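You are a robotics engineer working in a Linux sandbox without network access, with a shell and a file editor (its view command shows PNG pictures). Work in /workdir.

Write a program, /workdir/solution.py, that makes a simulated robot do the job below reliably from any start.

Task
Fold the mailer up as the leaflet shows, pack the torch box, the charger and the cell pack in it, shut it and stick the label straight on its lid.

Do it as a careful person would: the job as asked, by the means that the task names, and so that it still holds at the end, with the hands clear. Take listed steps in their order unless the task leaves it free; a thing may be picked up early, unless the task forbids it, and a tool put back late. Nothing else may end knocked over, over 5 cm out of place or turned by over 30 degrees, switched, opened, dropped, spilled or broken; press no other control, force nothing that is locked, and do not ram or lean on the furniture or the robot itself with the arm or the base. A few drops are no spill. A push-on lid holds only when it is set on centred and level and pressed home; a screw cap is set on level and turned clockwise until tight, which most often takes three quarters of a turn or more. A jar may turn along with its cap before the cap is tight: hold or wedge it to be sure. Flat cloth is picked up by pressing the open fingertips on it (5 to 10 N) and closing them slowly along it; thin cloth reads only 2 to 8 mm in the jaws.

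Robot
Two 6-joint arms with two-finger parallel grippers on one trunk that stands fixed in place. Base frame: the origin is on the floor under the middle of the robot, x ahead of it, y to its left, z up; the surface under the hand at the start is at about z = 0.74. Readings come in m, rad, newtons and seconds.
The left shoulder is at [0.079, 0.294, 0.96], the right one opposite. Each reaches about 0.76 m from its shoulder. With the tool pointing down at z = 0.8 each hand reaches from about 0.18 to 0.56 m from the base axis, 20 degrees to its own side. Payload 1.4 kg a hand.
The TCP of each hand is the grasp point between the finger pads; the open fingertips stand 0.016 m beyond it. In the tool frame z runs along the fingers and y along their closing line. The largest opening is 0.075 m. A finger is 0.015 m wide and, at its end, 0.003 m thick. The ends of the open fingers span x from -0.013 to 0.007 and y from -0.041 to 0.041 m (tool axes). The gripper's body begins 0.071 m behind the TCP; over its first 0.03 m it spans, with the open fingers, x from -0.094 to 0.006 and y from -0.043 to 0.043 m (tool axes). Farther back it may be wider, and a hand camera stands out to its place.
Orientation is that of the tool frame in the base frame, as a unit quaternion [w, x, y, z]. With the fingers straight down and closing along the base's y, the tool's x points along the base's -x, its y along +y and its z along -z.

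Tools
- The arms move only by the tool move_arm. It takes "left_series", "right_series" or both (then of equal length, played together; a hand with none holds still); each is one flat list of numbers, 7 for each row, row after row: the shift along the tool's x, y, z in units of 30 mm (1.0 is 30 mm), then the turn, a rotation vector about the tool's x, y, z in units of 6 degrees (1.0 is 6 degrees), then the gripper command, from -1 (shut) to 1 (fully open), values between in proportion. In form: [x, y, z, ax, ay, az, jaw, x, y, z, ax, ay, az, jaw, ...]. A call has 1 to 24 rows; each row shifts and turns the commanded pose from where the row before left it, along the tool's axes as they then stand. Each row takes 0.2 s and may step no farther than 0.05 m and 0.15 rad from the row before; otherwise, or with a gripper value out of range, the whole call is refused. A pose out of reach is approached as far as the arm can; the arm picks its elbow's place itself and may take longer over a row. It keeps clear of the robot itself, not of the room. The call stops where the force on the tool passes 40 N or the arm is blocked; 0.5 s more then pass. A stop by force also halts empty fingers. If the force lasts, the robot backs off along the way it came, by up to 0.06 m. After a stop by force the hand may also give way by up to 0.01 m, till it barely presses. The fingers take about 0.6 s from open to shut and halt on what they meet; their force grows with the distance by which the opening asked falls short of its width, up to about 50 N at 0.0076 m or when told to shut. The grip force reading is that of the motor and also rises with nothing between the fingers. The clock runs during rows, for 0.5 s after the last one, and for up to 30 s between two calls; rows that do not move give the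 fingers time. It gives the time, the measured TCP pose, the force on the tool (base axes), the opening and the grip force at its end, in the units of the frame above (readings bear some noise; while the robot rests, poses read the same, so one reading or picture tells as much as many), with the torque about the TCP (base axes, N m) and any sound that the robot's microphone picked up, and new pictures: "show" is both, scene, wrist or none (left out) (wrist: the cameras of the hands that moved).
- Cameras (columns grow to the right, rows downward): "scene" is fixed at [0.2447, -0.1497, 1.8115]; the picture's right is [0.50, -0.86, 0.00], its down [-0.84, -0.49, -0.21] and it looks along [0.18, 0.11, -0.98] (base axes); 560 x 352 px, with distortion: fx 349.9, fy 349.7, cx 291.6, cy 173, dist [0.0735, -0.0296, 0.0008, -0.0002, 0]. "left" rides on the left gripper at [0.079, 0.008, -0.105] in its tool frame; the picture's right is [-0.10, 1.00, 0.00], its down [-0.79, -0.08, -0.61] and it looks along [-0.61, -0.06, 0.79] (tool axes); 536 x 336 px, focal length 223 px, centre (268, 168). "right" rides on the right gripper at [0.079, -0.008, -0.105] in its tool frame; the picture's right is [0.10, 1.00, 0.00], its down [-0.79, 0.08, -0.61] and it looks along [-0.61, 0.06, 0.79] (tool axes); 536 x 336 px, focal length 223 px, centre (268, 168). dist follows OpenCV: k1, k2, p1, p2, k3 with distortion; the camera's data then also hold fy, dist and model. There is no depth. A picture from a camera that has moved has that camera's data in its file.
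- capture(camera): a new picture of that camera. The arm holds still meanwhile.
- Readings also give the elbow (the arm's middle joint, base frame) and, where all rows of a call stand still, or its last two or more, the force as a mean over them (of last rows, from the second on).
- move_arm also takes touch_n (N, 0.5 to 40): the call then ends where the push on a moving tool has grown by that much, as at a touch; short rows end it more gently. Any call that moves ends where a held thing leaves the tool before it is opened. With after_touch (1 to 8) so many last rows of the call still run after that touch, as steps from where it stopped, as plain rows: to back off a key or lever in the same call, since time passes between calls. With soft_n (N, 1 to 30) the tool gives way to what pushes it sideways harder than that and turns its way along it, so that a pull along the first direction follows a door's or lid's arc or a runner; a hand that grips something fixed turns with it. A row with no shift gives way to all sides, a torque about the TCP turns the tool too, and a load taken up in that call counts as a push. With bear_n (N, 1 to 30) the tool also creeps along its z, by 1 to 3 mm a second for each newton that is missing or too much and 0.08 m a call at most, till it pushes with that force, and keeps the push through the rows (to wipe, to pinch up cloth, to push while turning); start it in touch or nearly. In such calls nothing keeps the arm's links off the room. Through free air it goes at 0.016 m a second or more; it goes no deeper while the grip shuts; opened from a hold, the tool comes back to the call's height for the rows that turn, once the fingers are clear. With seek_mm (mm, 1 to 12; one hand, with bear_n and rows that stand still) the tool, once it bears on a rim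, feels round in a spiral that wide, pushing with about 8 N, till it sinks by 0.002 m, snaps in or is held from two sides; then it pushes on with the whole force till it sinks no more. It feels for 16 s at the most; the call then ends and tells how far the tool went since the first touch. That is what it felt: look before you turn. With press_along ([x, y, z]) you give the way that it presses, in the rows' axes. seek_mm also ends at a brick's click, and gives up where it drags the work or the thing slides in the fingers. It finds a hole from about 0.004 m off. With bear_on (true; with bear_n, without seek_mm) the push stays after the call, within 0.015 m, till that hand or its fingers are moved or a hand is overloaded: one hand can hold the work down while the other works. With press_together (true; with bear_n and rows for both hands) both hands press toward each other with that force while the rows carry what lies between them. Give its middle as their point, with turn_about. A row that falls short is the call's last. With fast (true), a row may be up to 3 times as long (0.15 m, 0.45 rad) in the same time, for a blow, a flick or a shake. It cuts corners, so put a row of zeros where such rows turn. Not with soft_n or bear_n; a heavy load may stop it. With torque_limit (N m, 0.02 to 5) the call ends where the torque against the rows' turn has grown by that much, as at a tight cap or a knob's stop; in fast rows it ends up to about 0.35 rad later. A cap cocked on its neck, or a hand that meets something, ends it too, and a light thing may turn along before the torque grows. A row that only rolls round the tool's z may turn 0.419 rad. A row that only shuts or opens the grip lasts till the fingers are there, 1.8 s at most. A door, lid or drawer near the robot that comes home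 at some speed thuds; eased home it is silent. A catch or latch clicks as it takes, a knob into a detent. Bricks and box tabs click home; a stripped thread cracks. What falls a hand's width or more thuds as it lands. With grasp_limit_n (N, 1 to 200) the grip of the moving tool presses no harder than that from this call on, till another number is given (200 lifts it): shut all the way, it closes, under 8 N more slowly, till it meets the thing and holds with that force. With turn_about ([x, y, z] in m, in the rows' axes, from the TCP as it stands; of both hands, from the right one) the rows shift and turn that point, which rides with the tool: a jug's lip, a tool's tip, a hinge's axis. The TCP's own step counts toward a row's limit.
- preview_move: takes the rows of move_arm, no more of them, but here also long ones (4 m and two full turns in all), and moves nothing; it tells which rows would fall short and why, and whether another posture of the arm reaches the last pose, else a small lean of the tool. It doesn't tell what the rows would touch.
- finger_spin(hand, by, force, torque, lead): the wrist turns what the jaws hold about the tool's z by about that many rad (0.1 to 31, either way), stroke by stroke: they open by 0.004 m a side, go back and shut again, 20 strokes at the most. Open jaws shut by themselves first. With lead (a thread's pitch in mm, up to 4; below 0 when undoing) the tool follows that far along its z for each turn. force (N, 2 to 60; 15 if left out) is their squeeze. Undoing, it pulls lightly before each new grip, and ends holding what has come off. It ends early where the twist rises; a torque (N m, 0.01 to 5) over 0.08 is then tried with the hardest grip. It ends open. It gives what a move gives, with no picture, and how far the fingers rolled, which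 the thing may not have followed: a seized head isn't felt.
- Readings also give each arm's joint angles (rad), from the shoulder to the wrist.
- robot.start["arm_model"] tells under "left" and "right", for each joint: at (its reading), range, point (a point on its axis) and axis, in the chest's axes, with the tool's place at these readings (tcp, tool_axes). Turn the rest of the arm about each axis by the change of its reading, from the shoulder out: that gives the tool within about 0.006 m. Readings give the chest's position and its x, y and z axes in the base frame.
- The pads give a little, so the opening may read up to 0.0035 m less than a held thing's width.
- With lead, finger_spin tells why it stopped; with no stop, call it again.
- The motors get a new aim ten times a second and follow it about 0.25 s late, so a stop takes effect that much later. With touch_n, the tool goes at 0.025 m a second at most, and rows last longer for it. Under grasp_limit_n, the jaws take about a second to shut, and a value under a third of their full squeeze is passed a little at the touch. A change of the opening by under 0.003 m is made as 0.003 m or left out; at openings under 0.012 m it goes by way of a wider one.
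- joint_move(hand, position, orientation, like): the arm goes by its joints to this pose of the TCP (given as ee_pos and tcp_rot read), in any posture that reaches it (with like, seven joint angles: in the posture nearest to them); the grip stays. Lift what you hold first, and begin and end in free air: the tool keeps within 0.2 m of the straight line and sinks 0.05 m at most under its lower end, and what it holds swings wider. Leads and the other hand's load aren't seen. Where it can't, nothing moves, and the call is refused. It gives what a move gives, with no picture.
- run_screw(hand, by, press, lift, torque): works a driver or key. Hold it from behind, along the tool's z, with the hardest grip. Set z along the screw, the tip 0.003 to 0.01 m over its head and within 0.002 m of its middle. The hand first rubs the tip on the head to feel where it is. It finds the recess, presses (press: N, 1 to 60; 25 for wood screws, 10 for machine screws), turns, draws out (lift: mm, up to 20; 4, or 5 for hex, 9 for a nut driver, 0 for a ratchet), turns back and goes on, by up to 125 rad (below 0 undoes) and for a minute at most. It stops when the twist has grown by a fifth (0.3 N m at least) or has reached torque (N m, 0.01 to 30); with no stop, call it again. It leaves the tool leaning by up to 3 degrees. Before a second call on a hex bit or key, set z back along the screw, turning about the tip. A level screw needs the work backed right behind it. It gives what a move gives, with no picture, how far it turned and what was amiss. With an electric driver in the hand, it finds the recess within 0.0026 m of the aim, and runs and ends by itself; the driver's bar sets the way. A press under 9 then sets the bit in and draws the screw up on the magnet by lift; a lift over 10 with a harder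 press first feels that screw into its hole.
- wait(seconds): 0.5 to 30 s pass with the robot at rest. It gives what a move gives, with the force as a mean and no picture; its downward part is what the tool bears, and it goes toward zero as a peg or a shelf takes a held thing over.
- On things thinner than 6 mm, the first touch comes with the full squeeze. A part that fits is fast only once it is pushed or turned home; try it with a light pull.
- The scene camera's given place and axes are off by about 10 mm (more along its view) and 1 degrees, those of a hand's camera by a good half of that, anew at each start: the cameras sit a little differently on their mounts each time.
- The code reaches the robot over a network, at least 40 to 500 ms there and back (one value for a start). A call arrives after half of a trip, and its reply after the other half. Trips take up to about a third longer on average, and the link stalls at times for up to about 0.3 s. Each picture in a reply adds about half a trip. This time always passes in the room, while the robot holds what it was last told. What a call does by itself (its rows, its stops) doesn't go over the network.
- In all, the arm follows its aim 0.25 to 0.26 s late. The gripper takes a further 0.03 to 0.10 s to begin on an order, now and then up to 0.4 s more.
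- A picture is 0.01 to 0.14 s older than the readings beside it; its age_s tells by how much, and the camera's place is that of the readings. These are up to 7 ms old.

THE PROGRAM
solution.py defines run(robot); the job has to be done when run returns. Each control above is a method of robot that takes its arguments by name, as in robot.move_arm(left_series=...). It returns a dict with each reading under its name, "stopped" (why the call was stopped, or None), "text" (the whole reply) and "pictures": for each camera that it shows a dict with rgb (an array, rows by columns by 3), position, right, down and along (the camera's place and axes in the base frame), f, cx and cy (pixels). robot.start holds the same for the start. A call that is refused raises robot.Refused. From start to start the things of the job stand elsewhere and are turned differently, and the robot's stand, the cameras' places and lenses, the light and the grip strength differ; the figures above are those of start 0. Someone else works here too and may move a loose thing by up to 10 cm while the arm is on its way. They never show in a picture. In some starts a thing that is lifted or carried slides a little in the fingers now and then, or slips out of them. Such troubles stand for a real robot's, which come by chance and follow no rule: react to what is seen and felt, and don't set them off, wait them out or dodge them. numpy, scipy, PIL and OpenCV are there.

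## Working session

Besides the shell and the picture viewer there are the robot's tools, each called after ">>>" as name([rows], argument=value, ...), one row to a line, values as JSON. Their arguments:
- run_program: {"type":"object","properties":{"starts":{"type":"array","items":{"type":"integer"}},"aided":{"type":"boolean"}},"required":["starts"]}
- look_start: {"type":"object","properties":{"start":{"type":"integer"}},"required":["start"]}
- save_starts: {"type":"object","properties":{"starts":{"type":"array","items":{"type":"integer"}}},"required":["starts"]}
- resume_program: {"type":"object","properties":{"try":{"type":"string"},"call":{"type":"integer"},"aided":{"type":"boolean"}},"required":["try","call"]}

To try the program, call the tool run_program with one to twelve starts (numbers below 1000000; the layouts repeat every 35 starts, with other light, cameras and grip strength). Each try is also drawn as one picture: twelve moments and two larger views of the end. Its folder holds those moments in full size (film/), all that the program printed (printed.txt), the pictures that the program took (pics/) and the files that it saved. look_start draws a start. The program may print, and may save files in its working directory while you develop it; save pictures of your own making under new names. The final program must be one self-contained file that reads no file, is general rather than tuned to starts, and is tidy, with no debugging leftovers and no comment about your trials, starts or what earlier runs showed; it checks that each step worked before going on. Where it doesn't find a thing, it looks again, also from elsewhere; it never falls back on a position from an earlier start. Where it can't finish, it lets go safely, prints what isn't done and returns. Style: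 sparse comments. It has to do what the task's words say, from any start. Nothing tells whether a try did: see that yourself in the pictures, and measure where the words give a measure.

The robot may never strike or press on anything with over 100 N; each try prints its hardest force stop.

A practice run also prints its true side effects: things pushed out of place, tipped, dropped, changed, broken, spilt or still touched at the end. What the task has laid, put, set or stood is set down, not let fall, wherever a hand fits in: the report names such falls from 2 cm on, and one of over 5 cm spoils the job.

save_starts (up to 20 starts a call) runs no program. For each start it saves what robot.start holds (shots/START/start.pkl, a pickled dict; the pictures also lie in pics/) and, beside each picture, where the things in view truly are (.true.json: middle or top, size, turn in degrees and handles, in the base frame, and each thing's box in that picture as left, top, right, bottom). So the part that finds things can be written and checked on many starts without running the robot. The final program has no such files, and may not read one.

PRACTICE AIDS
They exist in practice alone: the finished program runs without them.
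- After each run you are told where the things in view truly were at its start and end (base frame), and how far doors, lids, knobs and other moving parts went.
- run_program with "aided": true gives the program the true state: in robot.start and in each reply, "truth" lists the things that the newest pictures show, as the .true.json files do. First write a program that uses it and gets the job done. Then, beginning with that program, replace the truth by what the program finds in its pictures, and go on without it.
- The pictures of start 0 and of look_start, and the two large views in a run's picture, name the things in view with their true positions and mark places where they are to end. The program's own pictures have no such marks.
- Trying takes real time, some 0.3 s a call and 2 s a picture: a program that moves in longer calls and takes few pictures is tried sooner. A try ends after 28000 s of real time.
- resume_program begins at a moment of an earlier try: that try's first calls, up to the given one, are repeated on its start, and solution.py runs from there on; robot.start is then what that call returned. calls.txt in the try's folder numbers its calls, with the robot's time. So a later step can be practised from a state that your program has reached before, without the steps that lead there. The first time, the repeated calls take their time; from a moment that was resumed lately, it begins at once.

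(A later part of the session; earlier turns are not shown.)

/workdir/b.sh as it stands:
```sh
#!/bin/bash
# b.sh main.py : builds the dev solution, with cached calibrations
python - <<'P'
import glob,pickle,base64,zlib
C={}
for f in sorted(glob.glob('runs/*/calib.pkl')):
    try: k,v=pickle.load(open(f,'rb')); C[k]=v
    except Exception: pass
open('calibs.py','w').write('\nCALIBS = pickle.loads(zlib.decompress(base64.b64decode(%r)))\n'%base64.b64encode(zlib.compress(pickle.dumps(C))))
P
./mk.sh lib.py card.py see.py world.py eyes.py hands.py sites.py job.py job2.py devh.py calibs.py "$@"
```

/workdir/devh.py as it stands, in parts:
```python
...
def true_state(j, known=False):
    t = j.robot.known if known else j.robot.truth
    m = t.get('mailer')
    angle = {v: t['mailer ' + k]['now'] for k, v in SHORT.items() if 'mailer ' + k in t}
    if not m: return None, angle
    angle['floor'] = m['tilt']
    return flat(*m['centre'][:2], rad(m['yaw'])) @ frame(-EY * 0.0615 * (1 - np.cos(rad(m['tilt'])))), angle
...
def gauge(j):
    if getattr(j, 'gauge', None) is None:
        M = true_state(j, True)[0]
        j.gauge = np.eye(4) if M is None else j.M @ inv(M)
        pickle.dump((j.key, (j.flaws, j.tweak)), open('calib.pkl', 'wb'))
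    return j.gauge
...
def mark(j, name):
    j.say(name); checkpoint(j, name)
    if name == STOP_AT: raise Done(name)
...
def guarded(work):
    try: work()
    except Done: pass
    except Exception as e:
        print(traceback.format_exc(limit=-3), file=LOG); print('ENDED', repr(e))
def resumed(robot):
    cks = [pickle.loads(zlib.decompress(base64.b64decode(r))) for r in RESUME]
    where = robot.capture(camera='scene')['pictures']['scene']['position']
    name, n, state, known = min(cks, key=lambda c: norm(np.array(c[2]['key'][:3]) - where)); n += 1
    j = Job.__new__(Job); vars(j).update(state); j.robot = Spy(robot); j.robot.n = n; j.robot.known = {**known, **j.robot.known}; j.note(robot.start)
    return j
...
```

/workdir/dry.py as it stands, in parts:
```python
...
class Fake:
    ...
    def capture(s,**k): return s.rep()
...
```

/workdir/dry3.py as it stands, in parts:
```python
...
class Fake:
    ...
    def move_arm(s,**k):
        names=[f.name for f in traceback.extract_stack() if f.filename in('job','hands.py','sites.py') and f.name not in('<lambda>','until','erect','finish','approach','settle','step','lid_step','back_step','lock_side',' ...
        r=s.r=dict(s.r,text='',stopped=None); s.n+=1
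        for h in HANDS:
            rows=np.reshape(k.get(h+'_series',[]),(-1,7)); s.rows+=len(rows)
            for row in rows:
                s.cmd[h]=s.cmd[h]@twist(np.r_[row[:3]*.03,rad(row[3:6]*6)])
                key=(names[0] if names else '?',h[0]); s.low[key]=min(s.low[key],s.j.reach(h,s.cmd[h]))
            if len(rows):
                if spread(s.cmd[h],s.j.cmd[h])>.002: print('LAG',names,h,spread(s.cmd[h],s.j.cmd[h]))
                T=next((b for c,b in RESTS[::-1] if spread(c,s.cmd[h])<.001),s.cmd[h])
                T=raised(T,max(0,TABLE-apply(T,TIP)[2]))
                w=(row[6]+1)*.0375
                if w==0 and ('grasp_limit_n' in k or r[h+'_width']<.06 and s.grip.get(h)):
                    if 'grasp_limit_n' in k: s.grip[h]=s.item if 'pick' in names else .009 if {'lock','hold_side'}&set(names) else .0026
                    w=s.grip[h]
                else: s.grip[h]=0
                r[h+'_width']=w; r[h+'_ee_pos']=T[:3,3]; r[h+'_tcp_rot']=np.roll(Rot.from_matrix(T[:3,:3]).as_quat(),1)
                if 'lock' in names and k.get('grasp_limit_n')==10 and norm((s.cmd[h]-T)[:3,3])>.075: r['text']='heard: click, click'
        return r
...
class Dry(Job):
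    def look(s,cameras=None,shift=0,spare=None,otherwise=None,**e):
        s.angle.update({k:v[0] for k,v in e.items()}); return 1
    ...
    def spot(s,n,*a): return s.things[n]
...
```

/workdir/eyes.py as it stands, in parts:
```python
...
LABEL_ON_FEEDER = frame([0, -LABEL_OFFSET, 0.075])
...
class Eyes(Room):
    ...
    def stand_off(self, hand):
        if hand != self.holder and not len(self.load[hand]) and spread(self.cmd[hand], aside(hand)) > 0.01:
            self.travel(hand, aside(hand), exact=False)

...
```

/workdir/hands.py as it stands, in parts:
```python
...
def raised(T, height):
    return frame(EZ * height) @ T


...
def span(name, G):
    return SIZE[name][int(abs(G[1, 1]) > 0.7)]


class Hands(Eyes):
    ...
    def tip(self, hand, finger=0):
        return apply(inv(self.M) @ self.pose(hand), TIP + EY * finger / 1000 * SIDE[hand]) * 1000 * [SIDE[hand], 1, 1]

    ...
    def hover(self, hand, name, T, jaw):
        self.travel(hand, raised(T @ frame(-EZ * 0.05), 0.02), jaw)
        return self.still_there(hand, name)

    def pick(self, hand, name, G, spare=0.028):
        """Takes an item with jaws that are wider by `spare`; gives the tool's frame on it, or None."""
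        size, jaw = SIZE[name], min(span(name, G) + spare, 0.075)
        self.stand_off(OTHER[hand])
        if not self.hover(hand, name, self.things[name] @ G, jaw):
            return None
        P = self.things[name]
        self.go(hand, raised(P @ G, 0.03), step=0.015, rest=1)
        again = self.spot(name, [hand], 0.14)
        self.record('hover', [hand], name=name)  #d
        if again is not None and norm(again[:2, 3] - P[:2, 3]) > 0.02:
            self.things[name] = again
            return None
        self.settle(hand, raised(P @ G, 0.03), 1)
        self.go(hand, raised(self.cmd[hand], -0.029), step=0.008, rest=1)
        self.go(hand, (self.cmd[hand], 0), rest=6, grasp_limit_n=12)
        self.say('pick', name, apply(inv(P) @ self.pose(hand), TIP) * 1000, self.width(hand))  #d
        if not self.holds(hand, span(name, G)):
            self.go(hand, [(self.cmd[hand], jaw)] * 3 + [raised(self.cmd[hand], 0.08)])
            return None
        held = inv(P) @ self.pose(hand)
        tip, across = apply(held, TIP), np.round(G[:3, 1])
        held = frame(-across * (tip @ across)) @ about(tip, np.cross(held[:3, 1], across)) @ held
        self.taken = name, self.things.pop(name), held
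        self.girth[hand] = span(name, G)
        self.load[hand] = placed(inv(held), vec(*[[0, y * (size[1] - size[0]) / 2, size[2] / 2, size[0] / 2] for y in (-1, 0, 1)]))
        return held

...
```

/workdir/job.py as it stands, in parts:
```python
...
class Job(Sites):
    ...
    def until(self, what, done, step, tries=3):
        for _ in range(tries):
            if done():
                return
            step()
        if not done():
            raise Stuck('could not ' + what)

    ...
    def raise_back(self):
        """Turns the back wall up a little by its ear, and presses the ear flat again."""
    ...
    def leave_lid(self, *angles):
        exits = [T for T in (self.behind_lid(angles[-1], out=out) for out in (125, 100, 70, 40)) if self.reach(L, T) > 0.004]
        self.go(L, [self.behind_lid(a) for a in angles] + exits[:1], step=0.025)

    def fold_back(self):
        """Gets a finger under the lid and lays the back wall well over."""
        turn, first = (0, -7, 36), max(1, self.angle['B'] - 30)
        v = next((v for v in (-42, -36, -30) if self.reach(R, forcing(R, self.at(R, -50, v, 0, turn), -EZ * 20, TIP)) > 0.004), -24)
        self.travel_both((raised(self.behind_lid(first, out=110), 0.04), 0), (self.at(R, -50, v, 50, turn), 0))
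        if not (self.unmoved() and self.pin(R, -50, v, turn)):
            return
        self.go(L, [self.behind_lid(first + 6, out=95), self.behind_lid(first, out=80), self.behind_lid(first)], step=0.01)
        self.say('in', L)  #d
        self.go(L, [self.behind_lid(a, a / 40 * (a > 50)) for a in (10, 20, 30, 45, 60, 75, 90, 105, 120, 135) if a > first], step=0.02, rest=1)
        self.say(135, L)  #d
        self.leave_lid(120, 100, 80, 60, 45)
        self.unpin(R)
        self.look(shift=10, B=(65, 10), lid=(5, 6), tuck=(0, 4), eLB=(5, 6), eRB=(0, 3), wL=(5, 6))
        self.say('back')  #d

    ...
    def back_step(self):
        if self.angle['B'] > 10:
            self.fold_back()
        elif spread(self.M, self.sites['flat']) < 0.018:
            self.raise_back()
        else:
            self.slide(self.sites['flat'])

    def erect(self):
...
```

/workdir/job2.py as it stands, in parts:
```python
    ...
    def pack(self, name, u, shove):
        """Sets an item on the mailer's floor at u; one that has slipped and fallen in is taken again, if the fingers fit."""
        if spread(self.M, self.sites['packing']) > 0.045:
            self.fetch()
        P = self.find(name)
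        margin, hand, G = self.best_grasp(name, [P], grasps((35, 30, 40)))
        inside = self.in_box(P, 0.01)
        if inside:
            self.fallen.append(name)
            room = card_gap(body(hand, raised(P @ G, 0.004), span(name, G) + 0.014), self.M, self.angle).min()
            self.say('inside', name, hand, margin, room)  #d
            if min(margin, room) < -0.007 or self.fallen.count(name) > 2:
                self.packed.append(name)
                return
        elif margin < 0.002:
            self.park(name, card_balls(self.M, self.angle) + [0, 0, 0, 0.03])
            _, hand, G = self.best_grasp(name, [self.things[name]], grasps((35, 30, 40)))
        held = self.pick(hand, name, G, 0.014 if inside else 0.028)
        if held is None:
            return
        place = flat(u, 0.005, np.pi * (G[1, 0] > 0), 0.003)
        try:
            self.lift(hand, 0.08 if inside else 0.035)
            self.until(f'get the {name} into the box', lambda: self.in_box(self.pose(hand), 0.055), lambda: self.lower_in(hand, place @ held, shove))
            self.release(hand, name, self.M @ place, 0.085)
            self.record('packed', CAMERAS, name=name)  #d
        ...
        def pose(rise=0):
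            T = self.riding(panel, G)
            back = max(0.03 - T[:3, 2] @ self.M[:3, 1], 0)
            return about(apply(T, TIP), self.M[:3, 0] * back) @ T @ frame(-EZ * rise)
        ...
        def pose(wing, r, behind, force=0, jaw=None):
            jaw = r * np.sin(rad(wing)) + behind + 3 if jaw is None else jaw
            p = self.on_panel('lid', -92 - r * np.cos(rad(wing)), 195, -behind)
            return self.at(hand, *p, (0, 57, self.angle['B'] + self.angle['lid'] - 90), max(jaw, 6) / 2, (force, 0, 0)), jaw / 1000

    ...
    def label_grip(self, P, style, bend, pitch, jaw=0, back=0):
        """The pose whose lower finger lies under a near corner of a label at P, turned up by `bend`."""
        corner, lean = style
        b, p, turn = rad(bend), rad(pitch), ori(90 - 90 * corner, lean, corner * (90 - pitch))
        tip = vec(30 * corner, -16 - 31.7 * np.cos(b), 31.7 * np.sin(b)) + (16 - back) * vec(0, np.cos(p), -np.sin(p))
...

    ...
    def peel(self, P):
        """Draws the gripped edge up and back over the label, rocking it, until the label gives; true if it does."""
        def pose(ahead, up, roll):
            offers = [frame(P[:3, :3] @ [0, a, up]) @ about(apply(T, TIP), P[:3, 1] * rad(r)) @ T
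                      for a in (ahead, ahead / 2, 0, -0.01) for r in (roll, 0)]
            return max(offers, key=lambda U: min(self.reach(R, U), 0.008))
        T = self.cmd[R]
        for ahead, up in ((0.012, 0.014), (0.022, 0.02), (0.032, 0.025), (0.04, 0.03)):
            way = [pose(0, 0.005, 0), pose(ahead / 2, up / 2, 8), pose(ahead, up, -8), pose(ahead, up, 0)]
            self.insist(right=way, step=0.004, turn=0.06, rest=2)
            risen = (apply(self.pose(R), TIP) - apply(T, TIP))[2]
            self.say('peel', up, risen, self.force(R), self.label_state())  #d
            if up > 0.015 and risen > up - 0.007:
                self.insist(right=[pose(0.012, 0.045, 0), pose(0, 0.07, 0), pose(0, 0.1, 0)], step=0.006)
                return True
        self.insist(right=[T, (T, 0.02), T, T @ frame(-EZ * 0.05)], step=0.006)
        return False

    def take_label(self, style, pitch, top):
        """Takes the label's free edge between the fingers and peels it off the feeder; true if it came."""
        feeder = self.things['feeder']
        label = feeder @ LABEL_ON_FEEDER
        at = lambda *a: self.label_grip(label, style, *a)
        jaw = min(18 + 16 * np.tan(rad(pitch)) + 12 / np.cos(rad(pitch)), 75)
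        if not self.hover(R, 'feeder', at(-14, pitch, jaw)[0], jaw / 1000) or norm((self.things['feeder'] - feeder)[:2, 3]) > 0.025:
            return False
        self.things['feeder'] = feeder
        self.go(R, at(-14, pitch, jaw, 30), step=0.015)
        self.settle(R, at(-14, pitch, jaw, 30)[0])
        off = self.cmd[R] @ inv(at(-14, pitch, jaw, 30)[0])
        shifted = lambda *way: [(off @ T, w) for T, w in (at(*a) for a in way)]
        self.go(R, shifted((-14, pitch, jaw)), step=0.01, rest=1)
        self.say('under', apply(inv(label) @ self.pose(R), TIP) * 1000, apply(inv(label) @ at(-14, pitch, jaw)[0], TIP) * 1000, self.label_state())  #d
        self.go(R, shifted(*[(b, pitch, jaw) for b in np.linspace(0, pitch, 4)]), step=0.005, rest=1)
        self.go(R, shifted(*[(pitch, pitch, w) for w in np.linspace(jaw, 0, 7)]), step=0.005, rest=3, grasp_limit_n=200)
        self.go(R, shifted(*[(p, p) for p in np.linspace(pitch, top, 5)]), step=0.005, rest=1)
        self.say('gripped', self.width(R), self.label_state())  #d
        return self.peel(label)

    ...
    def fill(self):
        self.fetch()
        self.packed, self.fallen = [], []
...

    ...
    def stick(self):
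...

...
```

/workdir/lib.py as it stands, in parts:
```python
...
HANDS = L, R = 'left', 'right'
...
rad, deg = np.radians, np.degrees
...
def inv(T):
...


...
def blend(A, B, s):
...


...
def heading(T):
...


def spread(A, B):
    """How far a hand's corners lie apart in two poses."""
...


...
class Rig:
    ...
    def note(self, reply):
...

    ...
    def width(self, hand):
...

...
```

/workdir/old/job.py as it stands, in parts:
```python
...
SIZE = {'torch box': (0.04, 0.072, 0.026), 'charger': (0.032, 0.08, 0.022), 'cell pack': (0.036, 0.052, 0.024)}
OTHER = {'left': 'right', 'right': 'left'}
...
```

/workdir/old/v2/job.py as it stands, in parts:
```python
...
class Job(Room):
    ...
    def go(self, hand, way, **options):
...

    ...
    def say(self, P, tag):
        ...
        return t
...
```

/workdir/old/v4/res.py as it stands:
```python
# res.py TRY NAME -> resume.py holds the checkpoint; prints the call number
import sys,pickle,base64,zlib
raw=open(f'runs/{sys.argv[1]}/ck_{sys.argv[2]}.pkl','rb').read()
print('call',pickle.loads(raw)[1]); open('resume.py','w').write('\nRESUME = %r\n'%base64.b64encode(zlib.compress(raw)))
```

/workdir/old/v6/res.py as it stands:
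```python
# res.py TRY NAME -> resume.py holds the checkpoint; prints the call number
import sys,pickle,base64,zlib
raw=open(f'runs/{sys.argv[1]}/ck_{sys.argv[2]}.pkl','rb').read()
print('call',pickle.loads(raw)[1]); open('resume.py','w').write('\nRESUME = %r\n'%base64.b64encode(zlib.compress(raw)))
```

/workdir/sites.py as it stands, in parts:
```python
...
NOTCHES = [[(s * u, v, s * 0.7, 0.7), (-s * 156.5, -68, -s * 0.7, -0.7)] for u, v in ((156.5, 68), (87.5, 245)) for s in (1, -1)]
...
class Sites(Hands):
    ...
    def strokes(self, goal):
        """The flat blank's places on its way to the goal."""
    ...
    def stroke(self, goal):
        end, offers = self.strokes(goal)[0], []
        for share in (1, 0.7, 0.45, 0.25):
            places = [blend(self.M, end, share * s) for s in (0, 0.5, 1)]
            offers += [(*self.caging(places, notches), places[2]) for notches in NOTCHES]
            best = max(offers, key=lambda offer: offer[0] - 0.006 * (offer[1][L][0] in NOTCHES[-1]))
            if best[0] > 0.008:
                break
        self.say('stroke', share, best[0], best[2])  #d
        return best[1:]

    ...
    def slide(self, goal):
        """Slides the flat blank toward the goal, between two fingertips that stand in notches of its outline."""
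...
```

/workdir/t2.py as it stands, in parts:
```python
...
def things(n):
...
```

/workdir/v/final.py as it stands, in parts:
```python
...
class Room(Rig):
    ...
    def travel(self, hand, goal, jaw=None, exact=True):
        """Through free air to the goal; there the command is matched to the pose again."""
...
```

```bash
cd /workdir; cat res.py | cut -c1-300; python - <<'P'
import re
def sub(f,a,b):
    s=open(f).read(); assert s.count(a)==1,(f,a,s.count(a)); open(f,'w').write(s.replace(a,b))
# label: lift farther, and blend the two cameras' estimates
sub('job2.py',"for ahead, up in ((0.012, 0.014), (0.022, 0.02), (0.032, 0.025), (0.04, 0.03)):","for ahead, up in ((0.012, 0.014), (0.022, 0.02), (0.032, 0.025), (0.04, 0.03), (0.04, 0.038), (0.04, 0.048)):")
sub('job2.py',"if up > 0.015 and risen > up - 0.007:","if up > 0.015 and risen > min(up - 0.007, 0.026):")
sub('job2.py',"""        label = feeder @ LABEL_ON_FEEDER
        at = lambda *a: self.label_grip(label, style, *a)
""","""        at = lambda *a: self.label_grip(feeder @ LABEL_ON_FEEDER, style, *a)
""")
sub('job2.py',"""        self.things['feeder'] = feeder
        self.go(R, at(-14, pitch, jaw, 30), step=0.015)
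""","""        if abs(heading(inv(feeder) @ self.things['feeder'])) < 0.05:
            feeder = blend(feeder, self.things['feeder'], 0.5)
        self.things['feeder'] = feeder
        self.go(R, at(-14, pitch, jaw, 30), step=0.015)
""")
sub('job2.py',"""        self.say('under', apply""","""        label = feeder @ LABEL_ON_FEEDER  #d
        self.say('under', apply""")
sub('job2.py',"return self.peel(label)","return self.peel(feeder)")
# back wall
sub('job.py',"        self.leave_lid(120, 100, 80, 60, 45)\n","""        _, v, z = self.tip(L)
        self.leave_lid(*(a for a in (120, 100, 80, 60) if a < deg(np.arctan2(z, v - 61.5))), 45)
""")
sub('job.py',"""        if self.angle['B'] > 10:
            self.fold_back()
        elif spread(self.M, self.sites['flat']) < 0.018:
            self.raise_back()
        else:
            self.slide(self.sites['flat'])
""","""        begun = self.angle['B'] > 10
        if spread(self.M, self.sites['flat']) > (0.045 if begun else 0.018):
            self.slide(self.sites['flat'])
        elif begun:
            self.fold_back()
        else:
            self.raise_back()
""")
sub('sites.py',"""        end, offers = self.strokes(goal)[0], []
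""","""        end, offers = self.strokes(goal)[0], []
        pairs = NOTCHES[:2] if self.angle['B'] > 10 else NOTCHES
""")
sub('sites.py',"places[2]) for notches in NOTCHES]","places[2]) for notches in pairs]")
# retake
sub('hands.py','''    def pick(self, hand, name, G, spare=0.028):
        """Takes an item with jaws that are wider by `spare`; gives the tool's frame on it, or None."""
        size, jaw = SIZE[name], min(span(name, G) + spare, 0.075)
        self.stand_off(OTHER[hand])
        if not self.hover(hand, name, self.things[name] @ G, jaw):
            return None
        P = self.things[name]
        self.go(hand, raised(P @ G, 0.03), step=0.015, rest=1)
        again = self.spot(name, [hand], 0.14)
''','''    def pick(self, hand, name, G, boxed=False):
        """Takes an item, and gives the tool's frame on it or None; the hand's camera cannot see one that is `boxed`."""
        size, jaw = SIZE[name], min(span(name, G) + 0.028, 0.075)
        self.stand_off(OTHER[hand])
        if boxed:
            self.travel(hand, raised(self.things[name] @ G, 0.08), jaw)
        elif not self.hover(hand, name, self.things[name] @ G, jaw):
            return None
        P = self.things[name]
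        self.go(hand, raised(P @ G, 0.03), step=0.015, rest=1)
        again = None if boxed else self.spot(name, [hand], 0.14)
''')
sub('job2.py',"span(name, G) + 0.014), self.M","span(name, G) + 0.028), self.M")
sub('job2.py',"held = self.pick(hand, name, G, 0.014 if inside else 0.028)","held = self.pick(hand, name, G, inside)")
P
sed -n 1,69p card.py | grep -n "def \|^[A-Z]" | cut -c1-160
```

```text
# res.py TRY NAME [TRY NAME ...] -> resume.py holds the checkpoints; prints the call numbers
import sys,pickle,base64,zlib
out=[]
for t,n in zip(sys.argv[1::2],sys.argv[2::2]):
    raw=open(f'runs/{t}/ck_{n}.pkl','rb').read(); print(t,'call',pickle.loads(raw)[1]); out.append(base64.b64encode(zlib.compress(raw)))
open('resume.py','w').write('\nRESUME = %r\n'%out)
4:def box(u0, u1, v0, v1):
8:def blank():
28:PANELS = blank()
29:NAMES = list(PANELS)
32:def fold(angles):
41:def frames(M, angles):
45:CORNERS = np.array([o[np.linspace(0, len(o) - 0.01, 8).astype(int)] for *_, o in PANELS.values()])
46:OUTLINES = CORNERS[..., :2]
49:def corners_of(M, angles):
53:def card_gap(balls, M, angles):
66:def block_gap(balls, P, size):
```

```bash
cd /workdir; python res.py 114_start18 right 114_start22 shut 114_start34 parked; cat > m10.py <<'P'

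def run(robot):
    global DRILL
    j = resumed(robot)
    def work():
        if j.angle['lid'] > 60:
            DRILL = False
            j.stick()
        elif j.angle['Rt'] > 60:
            j.fill()
        else:
            j.robot.n = 222
            j.note(j.robot.capture(camera='scene'))
            M, angle = true_state(j)
            j.M = gauge(j) @ M; j.angle.update(angle)
            j.cmd = {h: j.pose(h) for h in HANDS}; j.jaw = {h: j.width(h) for h in HANDS}
            j.look()
            j.until('fold up the back wall', lambda: j.angle['B'] > 50, j.back_step, 20)
            j.mark('back')
            j.until('fold up the front wall', lambda: j.holder == R, j.fold_front)
            j.mark('front')
    guarded(work)
P
./b.sh resume.py m10.py
```

```text
114_start18 call 328
114_start22 call 508
114_start34 call 137
built
```

>>> resume_program(try="114_start34", call=221, aided=true)

```text
start 34: the program ran to its end; ended at 388 s after 2 calls; force stops 1, the hardest at 40 N; side effects: none; picture: runs/115_start34/film.png
truly, at the start (base frame, m): mailer middle [0.403, 0.088, 0.741], turned -77.0 degrees; torch box middle [0.482, 0.35, 0.753], turned 175.0 degrees; mailer inside top [0.407, 0.089, 0.743], turned -77.0 degrees; charger middle [0.337, 0.41, 0.751], turned 134.0 degrees; cell pack middle [0.34, -0.14, 0.752], turned -23.0 degrees; label middle [0.517, -0.201, 0.815], turned -118.0 degrees; mailer right front ear middle [0.341, -0.052, 0.741], turned to -0.0 degrees (shut 90.0, open 0.0); mailer front wall middle [0.313, 0.067, 0.741], turned to 0.0 degrees (shut 90.0, open 0.0); mailer right outer wall middle [0.432, -0.039, 0.741], turned to 0.0 degrees (shut 90.0, open 0.0); mailer right wall top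 middle [0.44, -0.073, 0.741], turned to 0.0 degrees (shut 90.0, open 0.0); mailer left wall top middle [0.366, 0.249, 0.741], turned to 0.0 degrees (shut 90.0, open 0.0); mailer left inner wall middle [0.358, 0.282, 0.741], turned to 0.0 degrees (shut 90.0, open 0.0); mailer right inner wall middle [0.448, -0.106, 0.741], turned to 0.0 degrees (shut 90.0, open 0.0); mailer left front ear middle [0.286, 0.187, 0.741], turned to -0.0 degrees (shut 90.0, open 0.0); mailer left outer wall middle [0.374, 0.215, 0.741], turned to 0.0 degrees (shut 90.0, open 0.0); mailer left back ear middle [0.465, 0.228, 0.741], turned to 0.0 degrees (shut 90.0, open 0.0)
truly, at the end (base frame, m): mailer middle [0.308, 0.024, 0.742], turned -65.0 degrees; torch box middle [0.52, 0.465, 0.753], turned 110.0 degrees; mailer inside top [0.312, 0.025, 0.743], turned -65.0 degrees; charger middle [0.344, 0.5, 0.751], turned 127.0 degrees; cell pack middle [0.347, -0.27, 0.752], turned -84.0 degrees; label middle [0.517, -0.201, 0.815], turned -118.0 degrees; mailer back wall middle [0.387, 0.061, 0.76], turned to 36.7 degrees (shut 90.0, open 0.0); mailer front wall middle [0.224, -0.016, 0.742], turned to 0.8 degrees (shut 90.0, open 0.0); mailer right back ear middle [0.438, -0.051, 0.76], turned to 0.0 degrees (shut 90.0, open 0.0); mailer lid middle [0.453, 0.091, 0.816], turned to 0.7 degrees (shut 90.0, open 0.0); mailer right outer wall middle [0.363, -0.094, 0.742], turned to 0.4 degrees (shut 90.0, open 0.0); mailer left back ear middle [0.332, 0.17, 0.763], turned to 9.2 degrees (shut 90.0, open 0.0); mailer left outer wall middle [0.253, 0.142, 0.742], turned to 0.0 degrees (shut 90.0, open 0.0); mailer left lid wing middle [0.404, 0.19, 0.82], turned to 12.5 degrees (shut 90.0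, open 0.0); mailer right wall top middle [0.378, -0.126, 0.742], turned to 0.1 degrees (shut 90.0, open 0.0); mailer right lid wing middle [0.5, -0.008, 0.816], turned to 0.0 degrees (shut 90.0, open 0.0)
truly, parts that move: mailer right front ear turns from 90 (shut) to 0 (open) degrees: -0 at the start, -0 to -0 on the way, 0 at the end; mailer front wall turns from 90 (shut) to 0 (open) degrees: 0 at the start, 0 to 0.8 on the way, 0.8 at the end; mailer right outer wall turns from 90 (shut) to 0 (open) degrees: 0 at the start, 0 to 0.5 on the way, 0.4 at the end; mailer right wall top turns from 90 (shut) to 0 (open) degrees: 0 at the start, 0 to 0.1 on the way, 0.1 at the end; mailer left wall top turns from 90 (shut) to 0 (open) degrees: 0 at the start, 0 to 0 on the way, 0 at the end; mailer left inner wall turns from 90 (shut) to 0 (open) degrees: 0 at the start, 0 to 0 on the way, -0 at the end; mailer right inner wall turns from 90 (shut) to 0 (open) degrees: 0 at the start, 0 to 0 on the way, -0 at the end; mailer left front ear turns from 90 (shut) to 0 (open) degrees: -0 at the start, -0 to -0 on the way, 0 at the end
ENDED KeyError('left_tcp_rot')
```

>>> resume_program(try="114_start18", call=328, aided=true)

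```text
start 18: the program ran to its end; ended at 671 s after 109 calls; force stops 0; side effects: none; picture: runs/116_start18/film.png
truly, at the start (base frame, m): mailer middle [0.443, 0.072, 0.741], turned -90.0 degrees; torch box middle [0.426, 0.403, 0.753], turned 162.0 degrees; mailer inside top [0.447, 0.072, 0.743], turned -90.0 degrees; charger middle [0.6, 0.338, 0.751], turned -118.0 degrees; cell pack middle [0.365, -0.263, 0.752], turned 63.0 degrees; label middle [0.65, -0.271, 0.815], turned -91.0 degrees; mailer right front ear middle [0.35, -0.05, 0.741], turned to -0.0 degrees (shut 90.0, open 0.0); mailer right wall top middle [0.441, -0.093, 0.741], turned to 0.0 degrees (shut 90.0, open 0.0); mailer right outer wall middle [0.442, -0.058, 0.741], turned to 0.0 degrees (shut 90.0, open 0.0); mailer front wall middle [0.35, 0.072, 0.741], turned to 0.0 degrees (shut 90.0, open 0.0); mailer right inner wall middle [0.441, -0.127, 0.741], turned to 0.0 degrees (shut 90.0, open 0.0); black lead middle [0.424, 0.595, 0.743]; mailer right back ear middle [0.533, -0.051, 0.741], turned to 0.0 degrees (shut 90.0, open 0.0); mailer left front ear middle [0.352, 0.195, 0.741], turned to -0.0 degrees (shut 90.0, open 0.0); mailer left inner wall middle [0.444, 0.271, 0.741], turned to 0.0 degrees (shut 90.0, open 0.0); mailer back wall middle [0.536, 0.071, 0.741], turned to -0.0 degrees (shut 90.0, open 0.0)
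truly, at the end (base frame, m): mailer middle [0.416, 0.015, 0.741], turned -92.0 degrees; torch box middle [0.42, 0.067, 0.756], turned 82.0 degrees; mailer inside top [0.42, 0.015, 0.743], turned -92.0 degrees; charger middle [0.424, 0.021, 0.754], turned -93.0 degrees; cell pack middle [0.421, -0.023, 0.755], turned 88.0 degrees; label middle [0.65, -0.271, 0.815], turned -91.0 degrees; mailer left lid wing middle [0.482, 0.124, 0.865], turned to -2.3 degrees (shut 90.0, open 0.0); mailer left wall top middle [0.419, 0.11, 0.805], turned to 82.2 degrees (shut 90.0, open 0.0); mailer right lid wing middle [0.474, -0.097, 0.865], turned to -0.0 degrees (shut 90.0, open 0.0); mailer left outer wall middle [0.419, 0.114, 0.773], turned to 89.6 degrees (shut 90.0, open 0.0); mailer left inner wall middle [0.419, 0.107, 0.774], turned to 97.1 degrees (shut 90.0, open 0.0); mailer right wall top middle [0.413, -0.08, 0.805], turned to 81.1 degrees (shut 90.0, open 0.0); black lead middle [0.424, 0.595, 0.743]; mailer right outer wall middle [0.413, -0.083, 0.773], turned to 89.6 degrees (shut 90.0, open 0.0); mailer right inner wall middle [0.414, -0.076, 0.775], turned to 98.2 degrees (shut 90.0, open 0.0); black plug middle [0.536, 0.567, 0.746], turned -90.0 degrees
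truly, parts that move: mailer right front ear turns from 90 (shut) to 0 (open) degrees: -0 at the start, -0 to 171.6 on the way, 89.5 at the end; mailer right wall top turns from 90 (shut) to 0 (open) degrees: 0 at the start, 0 to 99.4 on the way, 81.1 at the end; mailer right outer wall turns from 90 (shut) to 0 (open) degrees: 0 at the start, 0 to 90.4 on the way, 89.6 at the end; mailer front wall turns from 90 (shut) to 0 (open) degrees: 0 at the start, 0 to 123.8 on the way, 89.4 at the end; mailer right inner wall turns from 90 (shut) to 0 (open) degrees: 0 at the start, 0 to 107.8 on the way, 98.2 at the end; mailer right back ear turns from 90 (shut) to 0 (open) degrees: 0 at the start, -1.2 to 172 on the way, 89.6 at the end; mailer left front ear turns from 90 (shut) to 0 (open) degrees: -0 at the start, -0 to 170.6 on the way, 89.5 at the end; mailer left inner wall turns from 90 (shut) to 0 (open) degrees: 0 at the start, 0 to 109.4 on the way, 97.1 at the end
```

>>> resume_program(try="114_start22", call=508, aided=true)

```text
start 22: the program ran to its end; ended at 1094 s after 89 calls; force stops 0; side effects: none; picture: runs/117_start22/film.png
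truly, at the start (base frame, m): mailer middle [0.443, 0.151, 0.741], turned -86.0 degrees; torch box middle [0.313, 0.396, 0.753], turned 9.0 degrees; mailer inside top [0.447, 0.151, 0.743], turned -86.0 degrees; charger middle [0.406, 0.528, 0.751], turned 101.0 degrees; cell pack middle [0.351, -0.099, 0.752], turned -84.0 degrees; label middle [0.591, -0.223, 0.815], turned -88.0 degrees; mailer left front ear middle [0.344, 0.267, 0.741], turned to -0.0 degrees (shut 90.0, open 0.0); mailer left wall top middle [0.433, 0.315, 0.741], turned to 0.0 degrees (shut 90.0, open 0.0); mailer left outer wall middle [0.435, 0.281, 0.741], turned to 0.0 degrees (shut 90.0, open 0.0); mailer left inner wall middle [0.431, 0.35, 0.741], turned to 0.0 degrees (shut 90.0, open 0.0); mailer left back ear middle [0.527, 0.279, 0.741], turned to 0.0 degrees (shut 90.0, open 0.0); mailer front wall middle [0.35, 0.145, 0.741], turned to 0.0 degrees (shut 90.0, open 0.0); mailer back wall middle [0.536, 0.157, 0.741], turned to -0.0 degrees (shut 90.0, open 0.0); mailer left lid wing middle [0.621, 0.272, 0.741], turned to 0.0 degrees (shut 90.0, open 0.0); mailer right front ear middle [0.359, 0.023, 0.741], turned to -0.0 degrees (shut 90.0, open 0.0); mailer lid middle [0.627, 0.162, 0.741], turned to -0.0 degrees (shut 90.0, open 0.0)
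truly, at the end (base frame, m): label middle [0.418, 0.004, 0.804], turned -90.0 degrees; mailer left wall top middle [0.419, 0.105, 0.805], turned to 89.4 degrees (shut 90.0, open 0.0); mailer left outer wall middle [0.419, 0.108, 0.773], turned to 89.6 degrees (shut 90.0, open 0.0); mailer left inner wall middle [0.419, 0.101, 0.774], turned to 90.0 degrees (shut 90.0, open 0.0); mailer left lid wing middle [0.419, 0.095, 0.779], turned to 93.5 degrees (shut 90.0, open 0.0); mailer right wall top middle [0.417, -0.085, 0.805], turned to 88.3 degrees (shut 90.0, open 0.0); mailer right outer wall middle [0.416, -0.089, 0.773], turned to 89.6 degrees (shut 90.0, open 0.0); mailer right inner wall middle [0.417, -0.082, 0.774], turned to 91.1 degrees (shut 90.0, open 0.0); mailer right lid wing middle [0.417, -0.076, 0.779], turned to 94.2 degrees (shut 90.0, open 0.0); mailer front wall middle [0.356, 0.011, 0.773], turned to 89.3 degrees (shut 90.0, open 0.0); mailer lid middle [0.418, 0.01, 0.802], turned to 91.1 degrees (shut 90.0, open 0.0); mailer tuck flap middle [0.359, 0.011, 0.772], turned to 88.5 degrees (shut 90.0, open 0.0); label feeder middle [0.628, -0.221, 0.777], turned -89.0 degrees; black lead middle [0.374, 0.695, 0.743]; black plug middle [0.486, 0.667, 0.746], turned -90.0 degrees; mailer back wall middle [0.479, 0.009, 0.773], turned to 91.1 degrees (shut 90.0, open 0.0)
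truly, parts that move: mailer left front ear turns from 90 (shut) to 0 (open) degrees: -0 at the start, -0 to 172 on the way, 89.5 at the end; mailer left wall top turns from 90 (shut) to 0 (open) degrees: 0 at the start, 0 to 99.2 on the way, 89.4 at the end; mailer left outer wall turns from 90 (shut) to 0 (open) degrees: 0 at the start, 0 to 90.4 on the way, 89.6 at the end; mailer left inner wall turns from 90 (shut) to 0 (open) degrees: 0 at the start, 0 to 109.6 on the way, 90 at the end; mailer left back ear turns from 90 (shut) to 0 (open) degrees: 0 at the start, -2.2 to 172 on the way, 89.6 at the end; mailer front wall turns from 90 (shut) to 0 (open) degrees: 0 at the start, 0 to 125.1 on the way, 89.3 at the end; mailer back wall turns from 90 (shut) to 0 (open) degrees: -0 at the start, -0 to 136 on the way, 91.1 at the end; mailer left lid wing turns from 90 (shut) to 0 (open) degrees: 0 at the start, -2.5 to 172 on the way, 93.5 at the end
```

```bash
cd /workdir; for d in $(ls -d runs/* | tail -3); do echo "=== $d"; cut -c1-190 $d/log.txt | head -60; done
```

```text
=== runs/115_start34
Traceback (most recent call last):
  File "solution.py", line 2511, in work
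    j.cmd = {h: j.pose(h) for h in HANDS}; j.jaw = {h: j.width(h) for h in HANDS}
                ~~~~~~^^^
  File "solution.py", line 224, in pose
    return self.truly(hand, self.reading(hand))
                            ~~~~~~~~~~~~^^^^^^
  File "solution.py", line 214, in reading
    w, x, y, z = self.last[hand + '_tcp_rot']
                 ~~~~~~~~~^^^^^^^^^^^^^^^^^^^
KeyError: 'left_tcp_rot'

=== runs/116_start18
   look #335 q0.74 dM 2 1 -0.1 Li+6 Lo+6
#335 carried (420 10 -90) l tip -96 -7 27 F 0 -1 0 w8.7 | Li=98 Lt=83 Lo=90 Ri=98 Rt=81 F=89 B=91 eLF=90 wL=-2 (418 10 -90)
   look #340 q0.84 dM -0 0 -0.1 Li+7 Lo+5
#340 found torch box (513 451 109) off 1 1 1 | Li=97 Lt=82 Lo=90 Ri=98 Rt=81 Ro=90 wL=-2 (418 9 -90)
#343 hover torch box (513 453 109) off 3 -0 1 | Lt=82 Lo=90 Ri=98 Rt=81 Ro=90 wL=-2 (418 9 -90)
#348 pick torch box [0.588 -1.23 6.68] 0.0393 | = (418 9 -90)
   look #354 q0.85 dM -0 0 -0.2 Li+6
#356 put l tip -34 10 8 F -1 -1 0 w39.3 | Li=97 Lt=82 Lo=90 Ri=98 Rt=81 Ro=90 F=89 B=91 wL=-2 (418 9 -90)
#361 at (-35 7 180) z16 | Li=97 Lt=82 Lo=90 Ri=98 Rt=81 F=89 B=91 wL=-2 (418 9 -90)
#362 DRILL torch box | Li=97 Lt=82 Lo=90 Ri=98 Rt=81 Ro=90 wL=-2 (418 9 -90)
#365 found torch box (428 51 92) off 7 -5 2 | = (418 9 -90)
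#365 inside torch box l 0.02485 -0.005709 tip -346 -109 189 F -1 0 0 w50.4 | = (418 9 -90)
#372 pick torch box [-2.13 4.78 4.11] 0.0396 | Li=97 Lt=82 Lo=90 Ri=98 Rt=81 Ro=90 F=89 B=91 wL=-2 (416 13 -92)
   look #377 q0.87 dM 1 1 0.6 Li+7
#381 put l tip -35 1 6 F -1 -1 1 w39.3 | = (416 13 -92)
#386 at (-34 -0 178) z16 | Li=97 Lt=82 Lo=90 Ri=98 Rt=81 F=89 B=91 wL=-2 (416 13 -92)
#390 found charger (356 342 98) off -1 -4 0 | Li=97 Lt=82 Lo=90 Ri=98 Rt=81 Ro=90 wL=-2 (416 13 -92)
#393 hover charger (355 341 97) off 0 -5 -1 | Li=97 Lt=82 Lo=90 Rt=81 Ro=90 F=89 wL=-2 (416 13 -92)
#397 pick charger [-0.713 2.19 5.87] 0.0312 | = (416 13 -92)
   look #403 q0.85 dM -0 0 0.3
#407 put l tip -6 4 10 F 1 0 1 w31.2 | Li=97 Lt=82 Lo=90 Ri=98 Rt=81 Ro=90 F=89 B=91 eRF=90 (416 15 -92)
#412 at (-4 7 -0) z14 | Li=97 Lt=82 Lo=90 Ri=98 Rt=81 Ro=90 F=89 B=91 wL=-2 (416 15 -92)
#416 found cell pack (365 -263 63) off 2 -3 1 | Li=97 Lt=82 Lo=90 Ri=98 Rt=81 Ro=90 wL=-2 (416 15 -92)
#419 hover cell pack (365 -264 63) off 0 -4 0 | Lt=82 Lo=90 Ri=98 Rt=81 Ro=90 F=89 B=91 wL=-2 (416 15 -92)
#423 pick cell pack [-0.46 1.4 4.14] 0.0357 | Lt=82 Lo=90 Ri=98 Rt=81 F=89 B=91 wL=-2 (416 15 -92)
   look #429 q0.85 dM -0 1 0.2 Li+6
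#431 put r tip 38 8 6 F -2 1 -0 w35.7 | Li=97 Lt=82 Lo=90 Ri=98 Rt=81 Ro=90 F=89 B=91 (416 15 -92)
#436 at (38 6 180) z15 | Li=97 Lt=82 Ri=98 Rt=81 Ro=90 F=89 B=91 (416 15 -92)
#437 packed | Li=97 Lt=82 Lo=90 Ri=98 Rt=81 Ro=90 wL=-2 (416 15 -92)
== packed #437 t=671 real=1682 cpu=10
=== runs/117_start22
#509 DRILL nudge | Li=90 Lt=89 Lo=90 Ri=91 Rt=88 Ro=90 eLF=90 eRF=90 eLB=90 wL=94 (405 32 -91)
   look #516 q0.73 Li+12 Ri+7 Rt-7 wR-4
   look #527 q0.87 Li+13 Ri+6 Rt-7 wR-4
#527 nudged (406 35 -91) (361 55 -99) (365 53 -97) {'left': (90, 15, -32), 'right': (90, 15, -32)} | Li=90 Lt=89 Lo=90 Ri=91 Rt=88 Ro=90 F=89 B=91 lid=91 tuck=88 wL=94 wR=94 
#527 found feeder (620 -217 -87) off -2 5 0 | = 
   look #527 q0.87 Li+13 Ri+6 Rt-8 wR-4
#527 site labelling (420 10 -90) 3.559e-10 0.07054 0 0.02658 | = 
   look #534 q0.79 Li+12 Ri+6 Rt-8 wR-4
   look #545 q0.82 Li+13 Ri+6 Rt-8 wR-4
#545 nudged (364 53 -97) (420 10 -90) (419 12 -90) {'left': (90, 15, -32), 'right': (90, 15, -32)} | Li=90 Lt=89 Lo=90 Ri=91 Rt=88 Ro=90 F=89 B=91 lid=91 wL=94 wR=94 
#545 label (-1, 30) 35 80 0.02658 | = 
#548 hover feeder (620 -217 -88) off -2 5 0 | = 
#552 under [-29.3 -20.8 5.08] [-30 -21.1 1.11] label in tool [37.8 -5.16 14.6] on box (252 190 3) tilt 0 z [0.814, 0.816] feeder [0.627, -0.222, 0.777] | = 
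#555 gripped 0.0003 label in tool [33.7 -13.2 9.5] on box (251 191 2) tilt 0 z [0.814, 0.847] feeder [0.628, -0.221, 0.777] | = 
#556 peel 0.014 0.004344 [0.9 0.3 0.3] label in tool [34.3 -12.9 10.4] on box (251 192 2) tilt 4 z [0.814, 0.849] feeder [0.628, -0.221, 0.777] | = 
#557 peel 0.02 0.01268 [1.9 0.3 -0.1] label in tool [37.8 -12 14.2] on box (251 212 2) tilt 16 z [0.815, 0.857] feeder [0.628, -0.221, 0.777] | = 
#558 peel 0.025 0.01679 [0.2 -0.6 0.6] label in tool [40.7 -11.3 14.1] on box (254 216 2) tilt 19 z [0.815, 0.86] feeder [0.628, -0.221, 0.777] | = 
#560 peel 0.03 0.018 [-2.1 0.6 -0.7] label in tool [39.6 -11.6 16.9] on box (255 205 2) tilt 27 z [0.815, 0.861] feeder [0.628, -0.221, 0.777] | = 
#562 peel 0.038 0.03214 [0.3 0.3 0] label in tool [43.6 -9.96 23.7] on box (251 213 1) tilt 29 z [0.815, 0.872] feeder [0.628, -0.221, 0.777] | = 
   look #571 q0.82 Li+13 Ri+6 Rt-8 wR-4
#575 seen 0.6118 (2 6 -3) label in tool [48.6 10.1 32] on box (28 16 -7) tilt 40 z [0.815, 0.882] feeder [0.628, -0.221, 0.777] | Li=90 Lt=89 Lo=90 Ri=91 Rt=88 Ro=90 F=89 B=91 lid=91 tuck=89
#577 label in tool [49.4 -10.3 31.8] on box (28 14 1) tilt 2 z [0.802, 0.816] feeder [0.628, -0.221, 0.777] | = 
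#585 label in tool [-109 366 143] on box (28 13 1) tilt 2 z [0.802, 0.806] feeder [0.628, -0.221, 0.777] | Li=90 Lt=89 Lo=90 Ri=91 Rt=88 Ro=90 F=89 B=91 lid=91 tuck=88 wL=94 wR=94 
   look #597 q0.82 Li+13 Ri+6 Rt-8 wR-4
#597 seen 0.8399 (3 3 1) label in tool [-112 366 141] on box (28 13 1) tilt 2 z [0.802, 0.806] feeder [0.628, -0.221, 0.777] | = 
#597 label | = 
== label #597 t=1094 real=2725 cpu=14
```

```bash
cd /workdir; mkdir -p old/v14; cp lib.py card.py see.py world.py eyes.py hands.py sites.py job.py job2.py devh.py old/v14/; python final.py; python -m pyflakes solution.py 2>&1 | head; grep -n "say(\|record(\|Spy\|LOG\|drill\|mark(\|judge\|gauge\|recall\|open(" solution.py | head
```

```text
2238 lines
python3.13: No module named pyflakes
```

```bash
cd /workdir; python - <<'P'
import ast,symtable,builtins,re
s=open('solution.py').read(); g={}; exec(compile(s,'solution.py','exec'),g)
def walk(t):
    for y in t.get_symbols():
        if y.is_global() and y.is_referenced() and y.get_name() not in g and not hasattr(builtins,y.get_name()): print('undefined',t.get_name(),y.get_name())
    for c in t.get_children(): walk(c)
walk(symtable.symtable(s,'s','exec'))
T=ast.parse(s)
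stored={n.attr for n in ast.walk(T) if isinstance(n,ast.Attribute) and isinstance(n.ctx,ast.Store)}
have=stored|set(dir(g['Job']))|set(dir(g['Fit']))|set(dir(g['Shot']))
print('missing',{n.attr for n in ast.walk(T) if isinstance(n,ast.Attribute) and isinstance(n.value,ast.Name) and n.value.id=='self'}-have)
print('unused',[k for k in list(g)+[n.name for n in ast.walk(T) if isinstance(n,ast.FunctionDef)] if not k.startswith('__') and len(re.findall(r'\b%s\b'%k,s))<2])
P
grep -H "== label" runs/11[24]_*/log.txt | sed 's/runs.//;s/.log.txt:== label//' | sort -t= -k3 -n
```

```text
undefined top o
undefined top a
undefined top b
undefined top hinge
undefined top side
undefined top panel
undefined top u
undefined top v
undefined top s
missing set()
unused []
112_start27 #553 t=998 real=2737 cpu=110
112_start3 #563 t=973 real=2751 cpu=108
112_start12 #563 t=972 real=2903 cpu=108
112_start5 #513 t=1051 real=3006 cpu=100
112_start1 #507 t=1064 real=3057 cpu=101
114_start18 #607 t=1029 real=3172 cpu=94
114_start23 #606 t=1054 real=3239 cpu=101
114_start24 #611 t=1065 real=3293 cpu=109
114_start26 #627 t=1082 real=3326 cpu=111
112_start7 #519 t=1114 real=3349 cpu=97
114_start14 #604 t=1088 real=3376 cpu=115
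114_start20 #610 t=1116 real=3394 cpu=114
112_start6 #681 t=1251 real=3514 cpu=117
112_start19 #624 t=1353 real=3600 cpu=113
114_start33 #751 t=1206 real=3605 cpu=120
112_start4 #698 t=1337 real=3741 cpu=117
114_start28 #654 t=1232 real=3797 cpu=117
114_start32 #786 t=1288 real=3928 cpu=123
112_start29 #681 t=1483 real=4063 cpu=121
114_start16 #836 t=1488 real=4316 cpu=136
```

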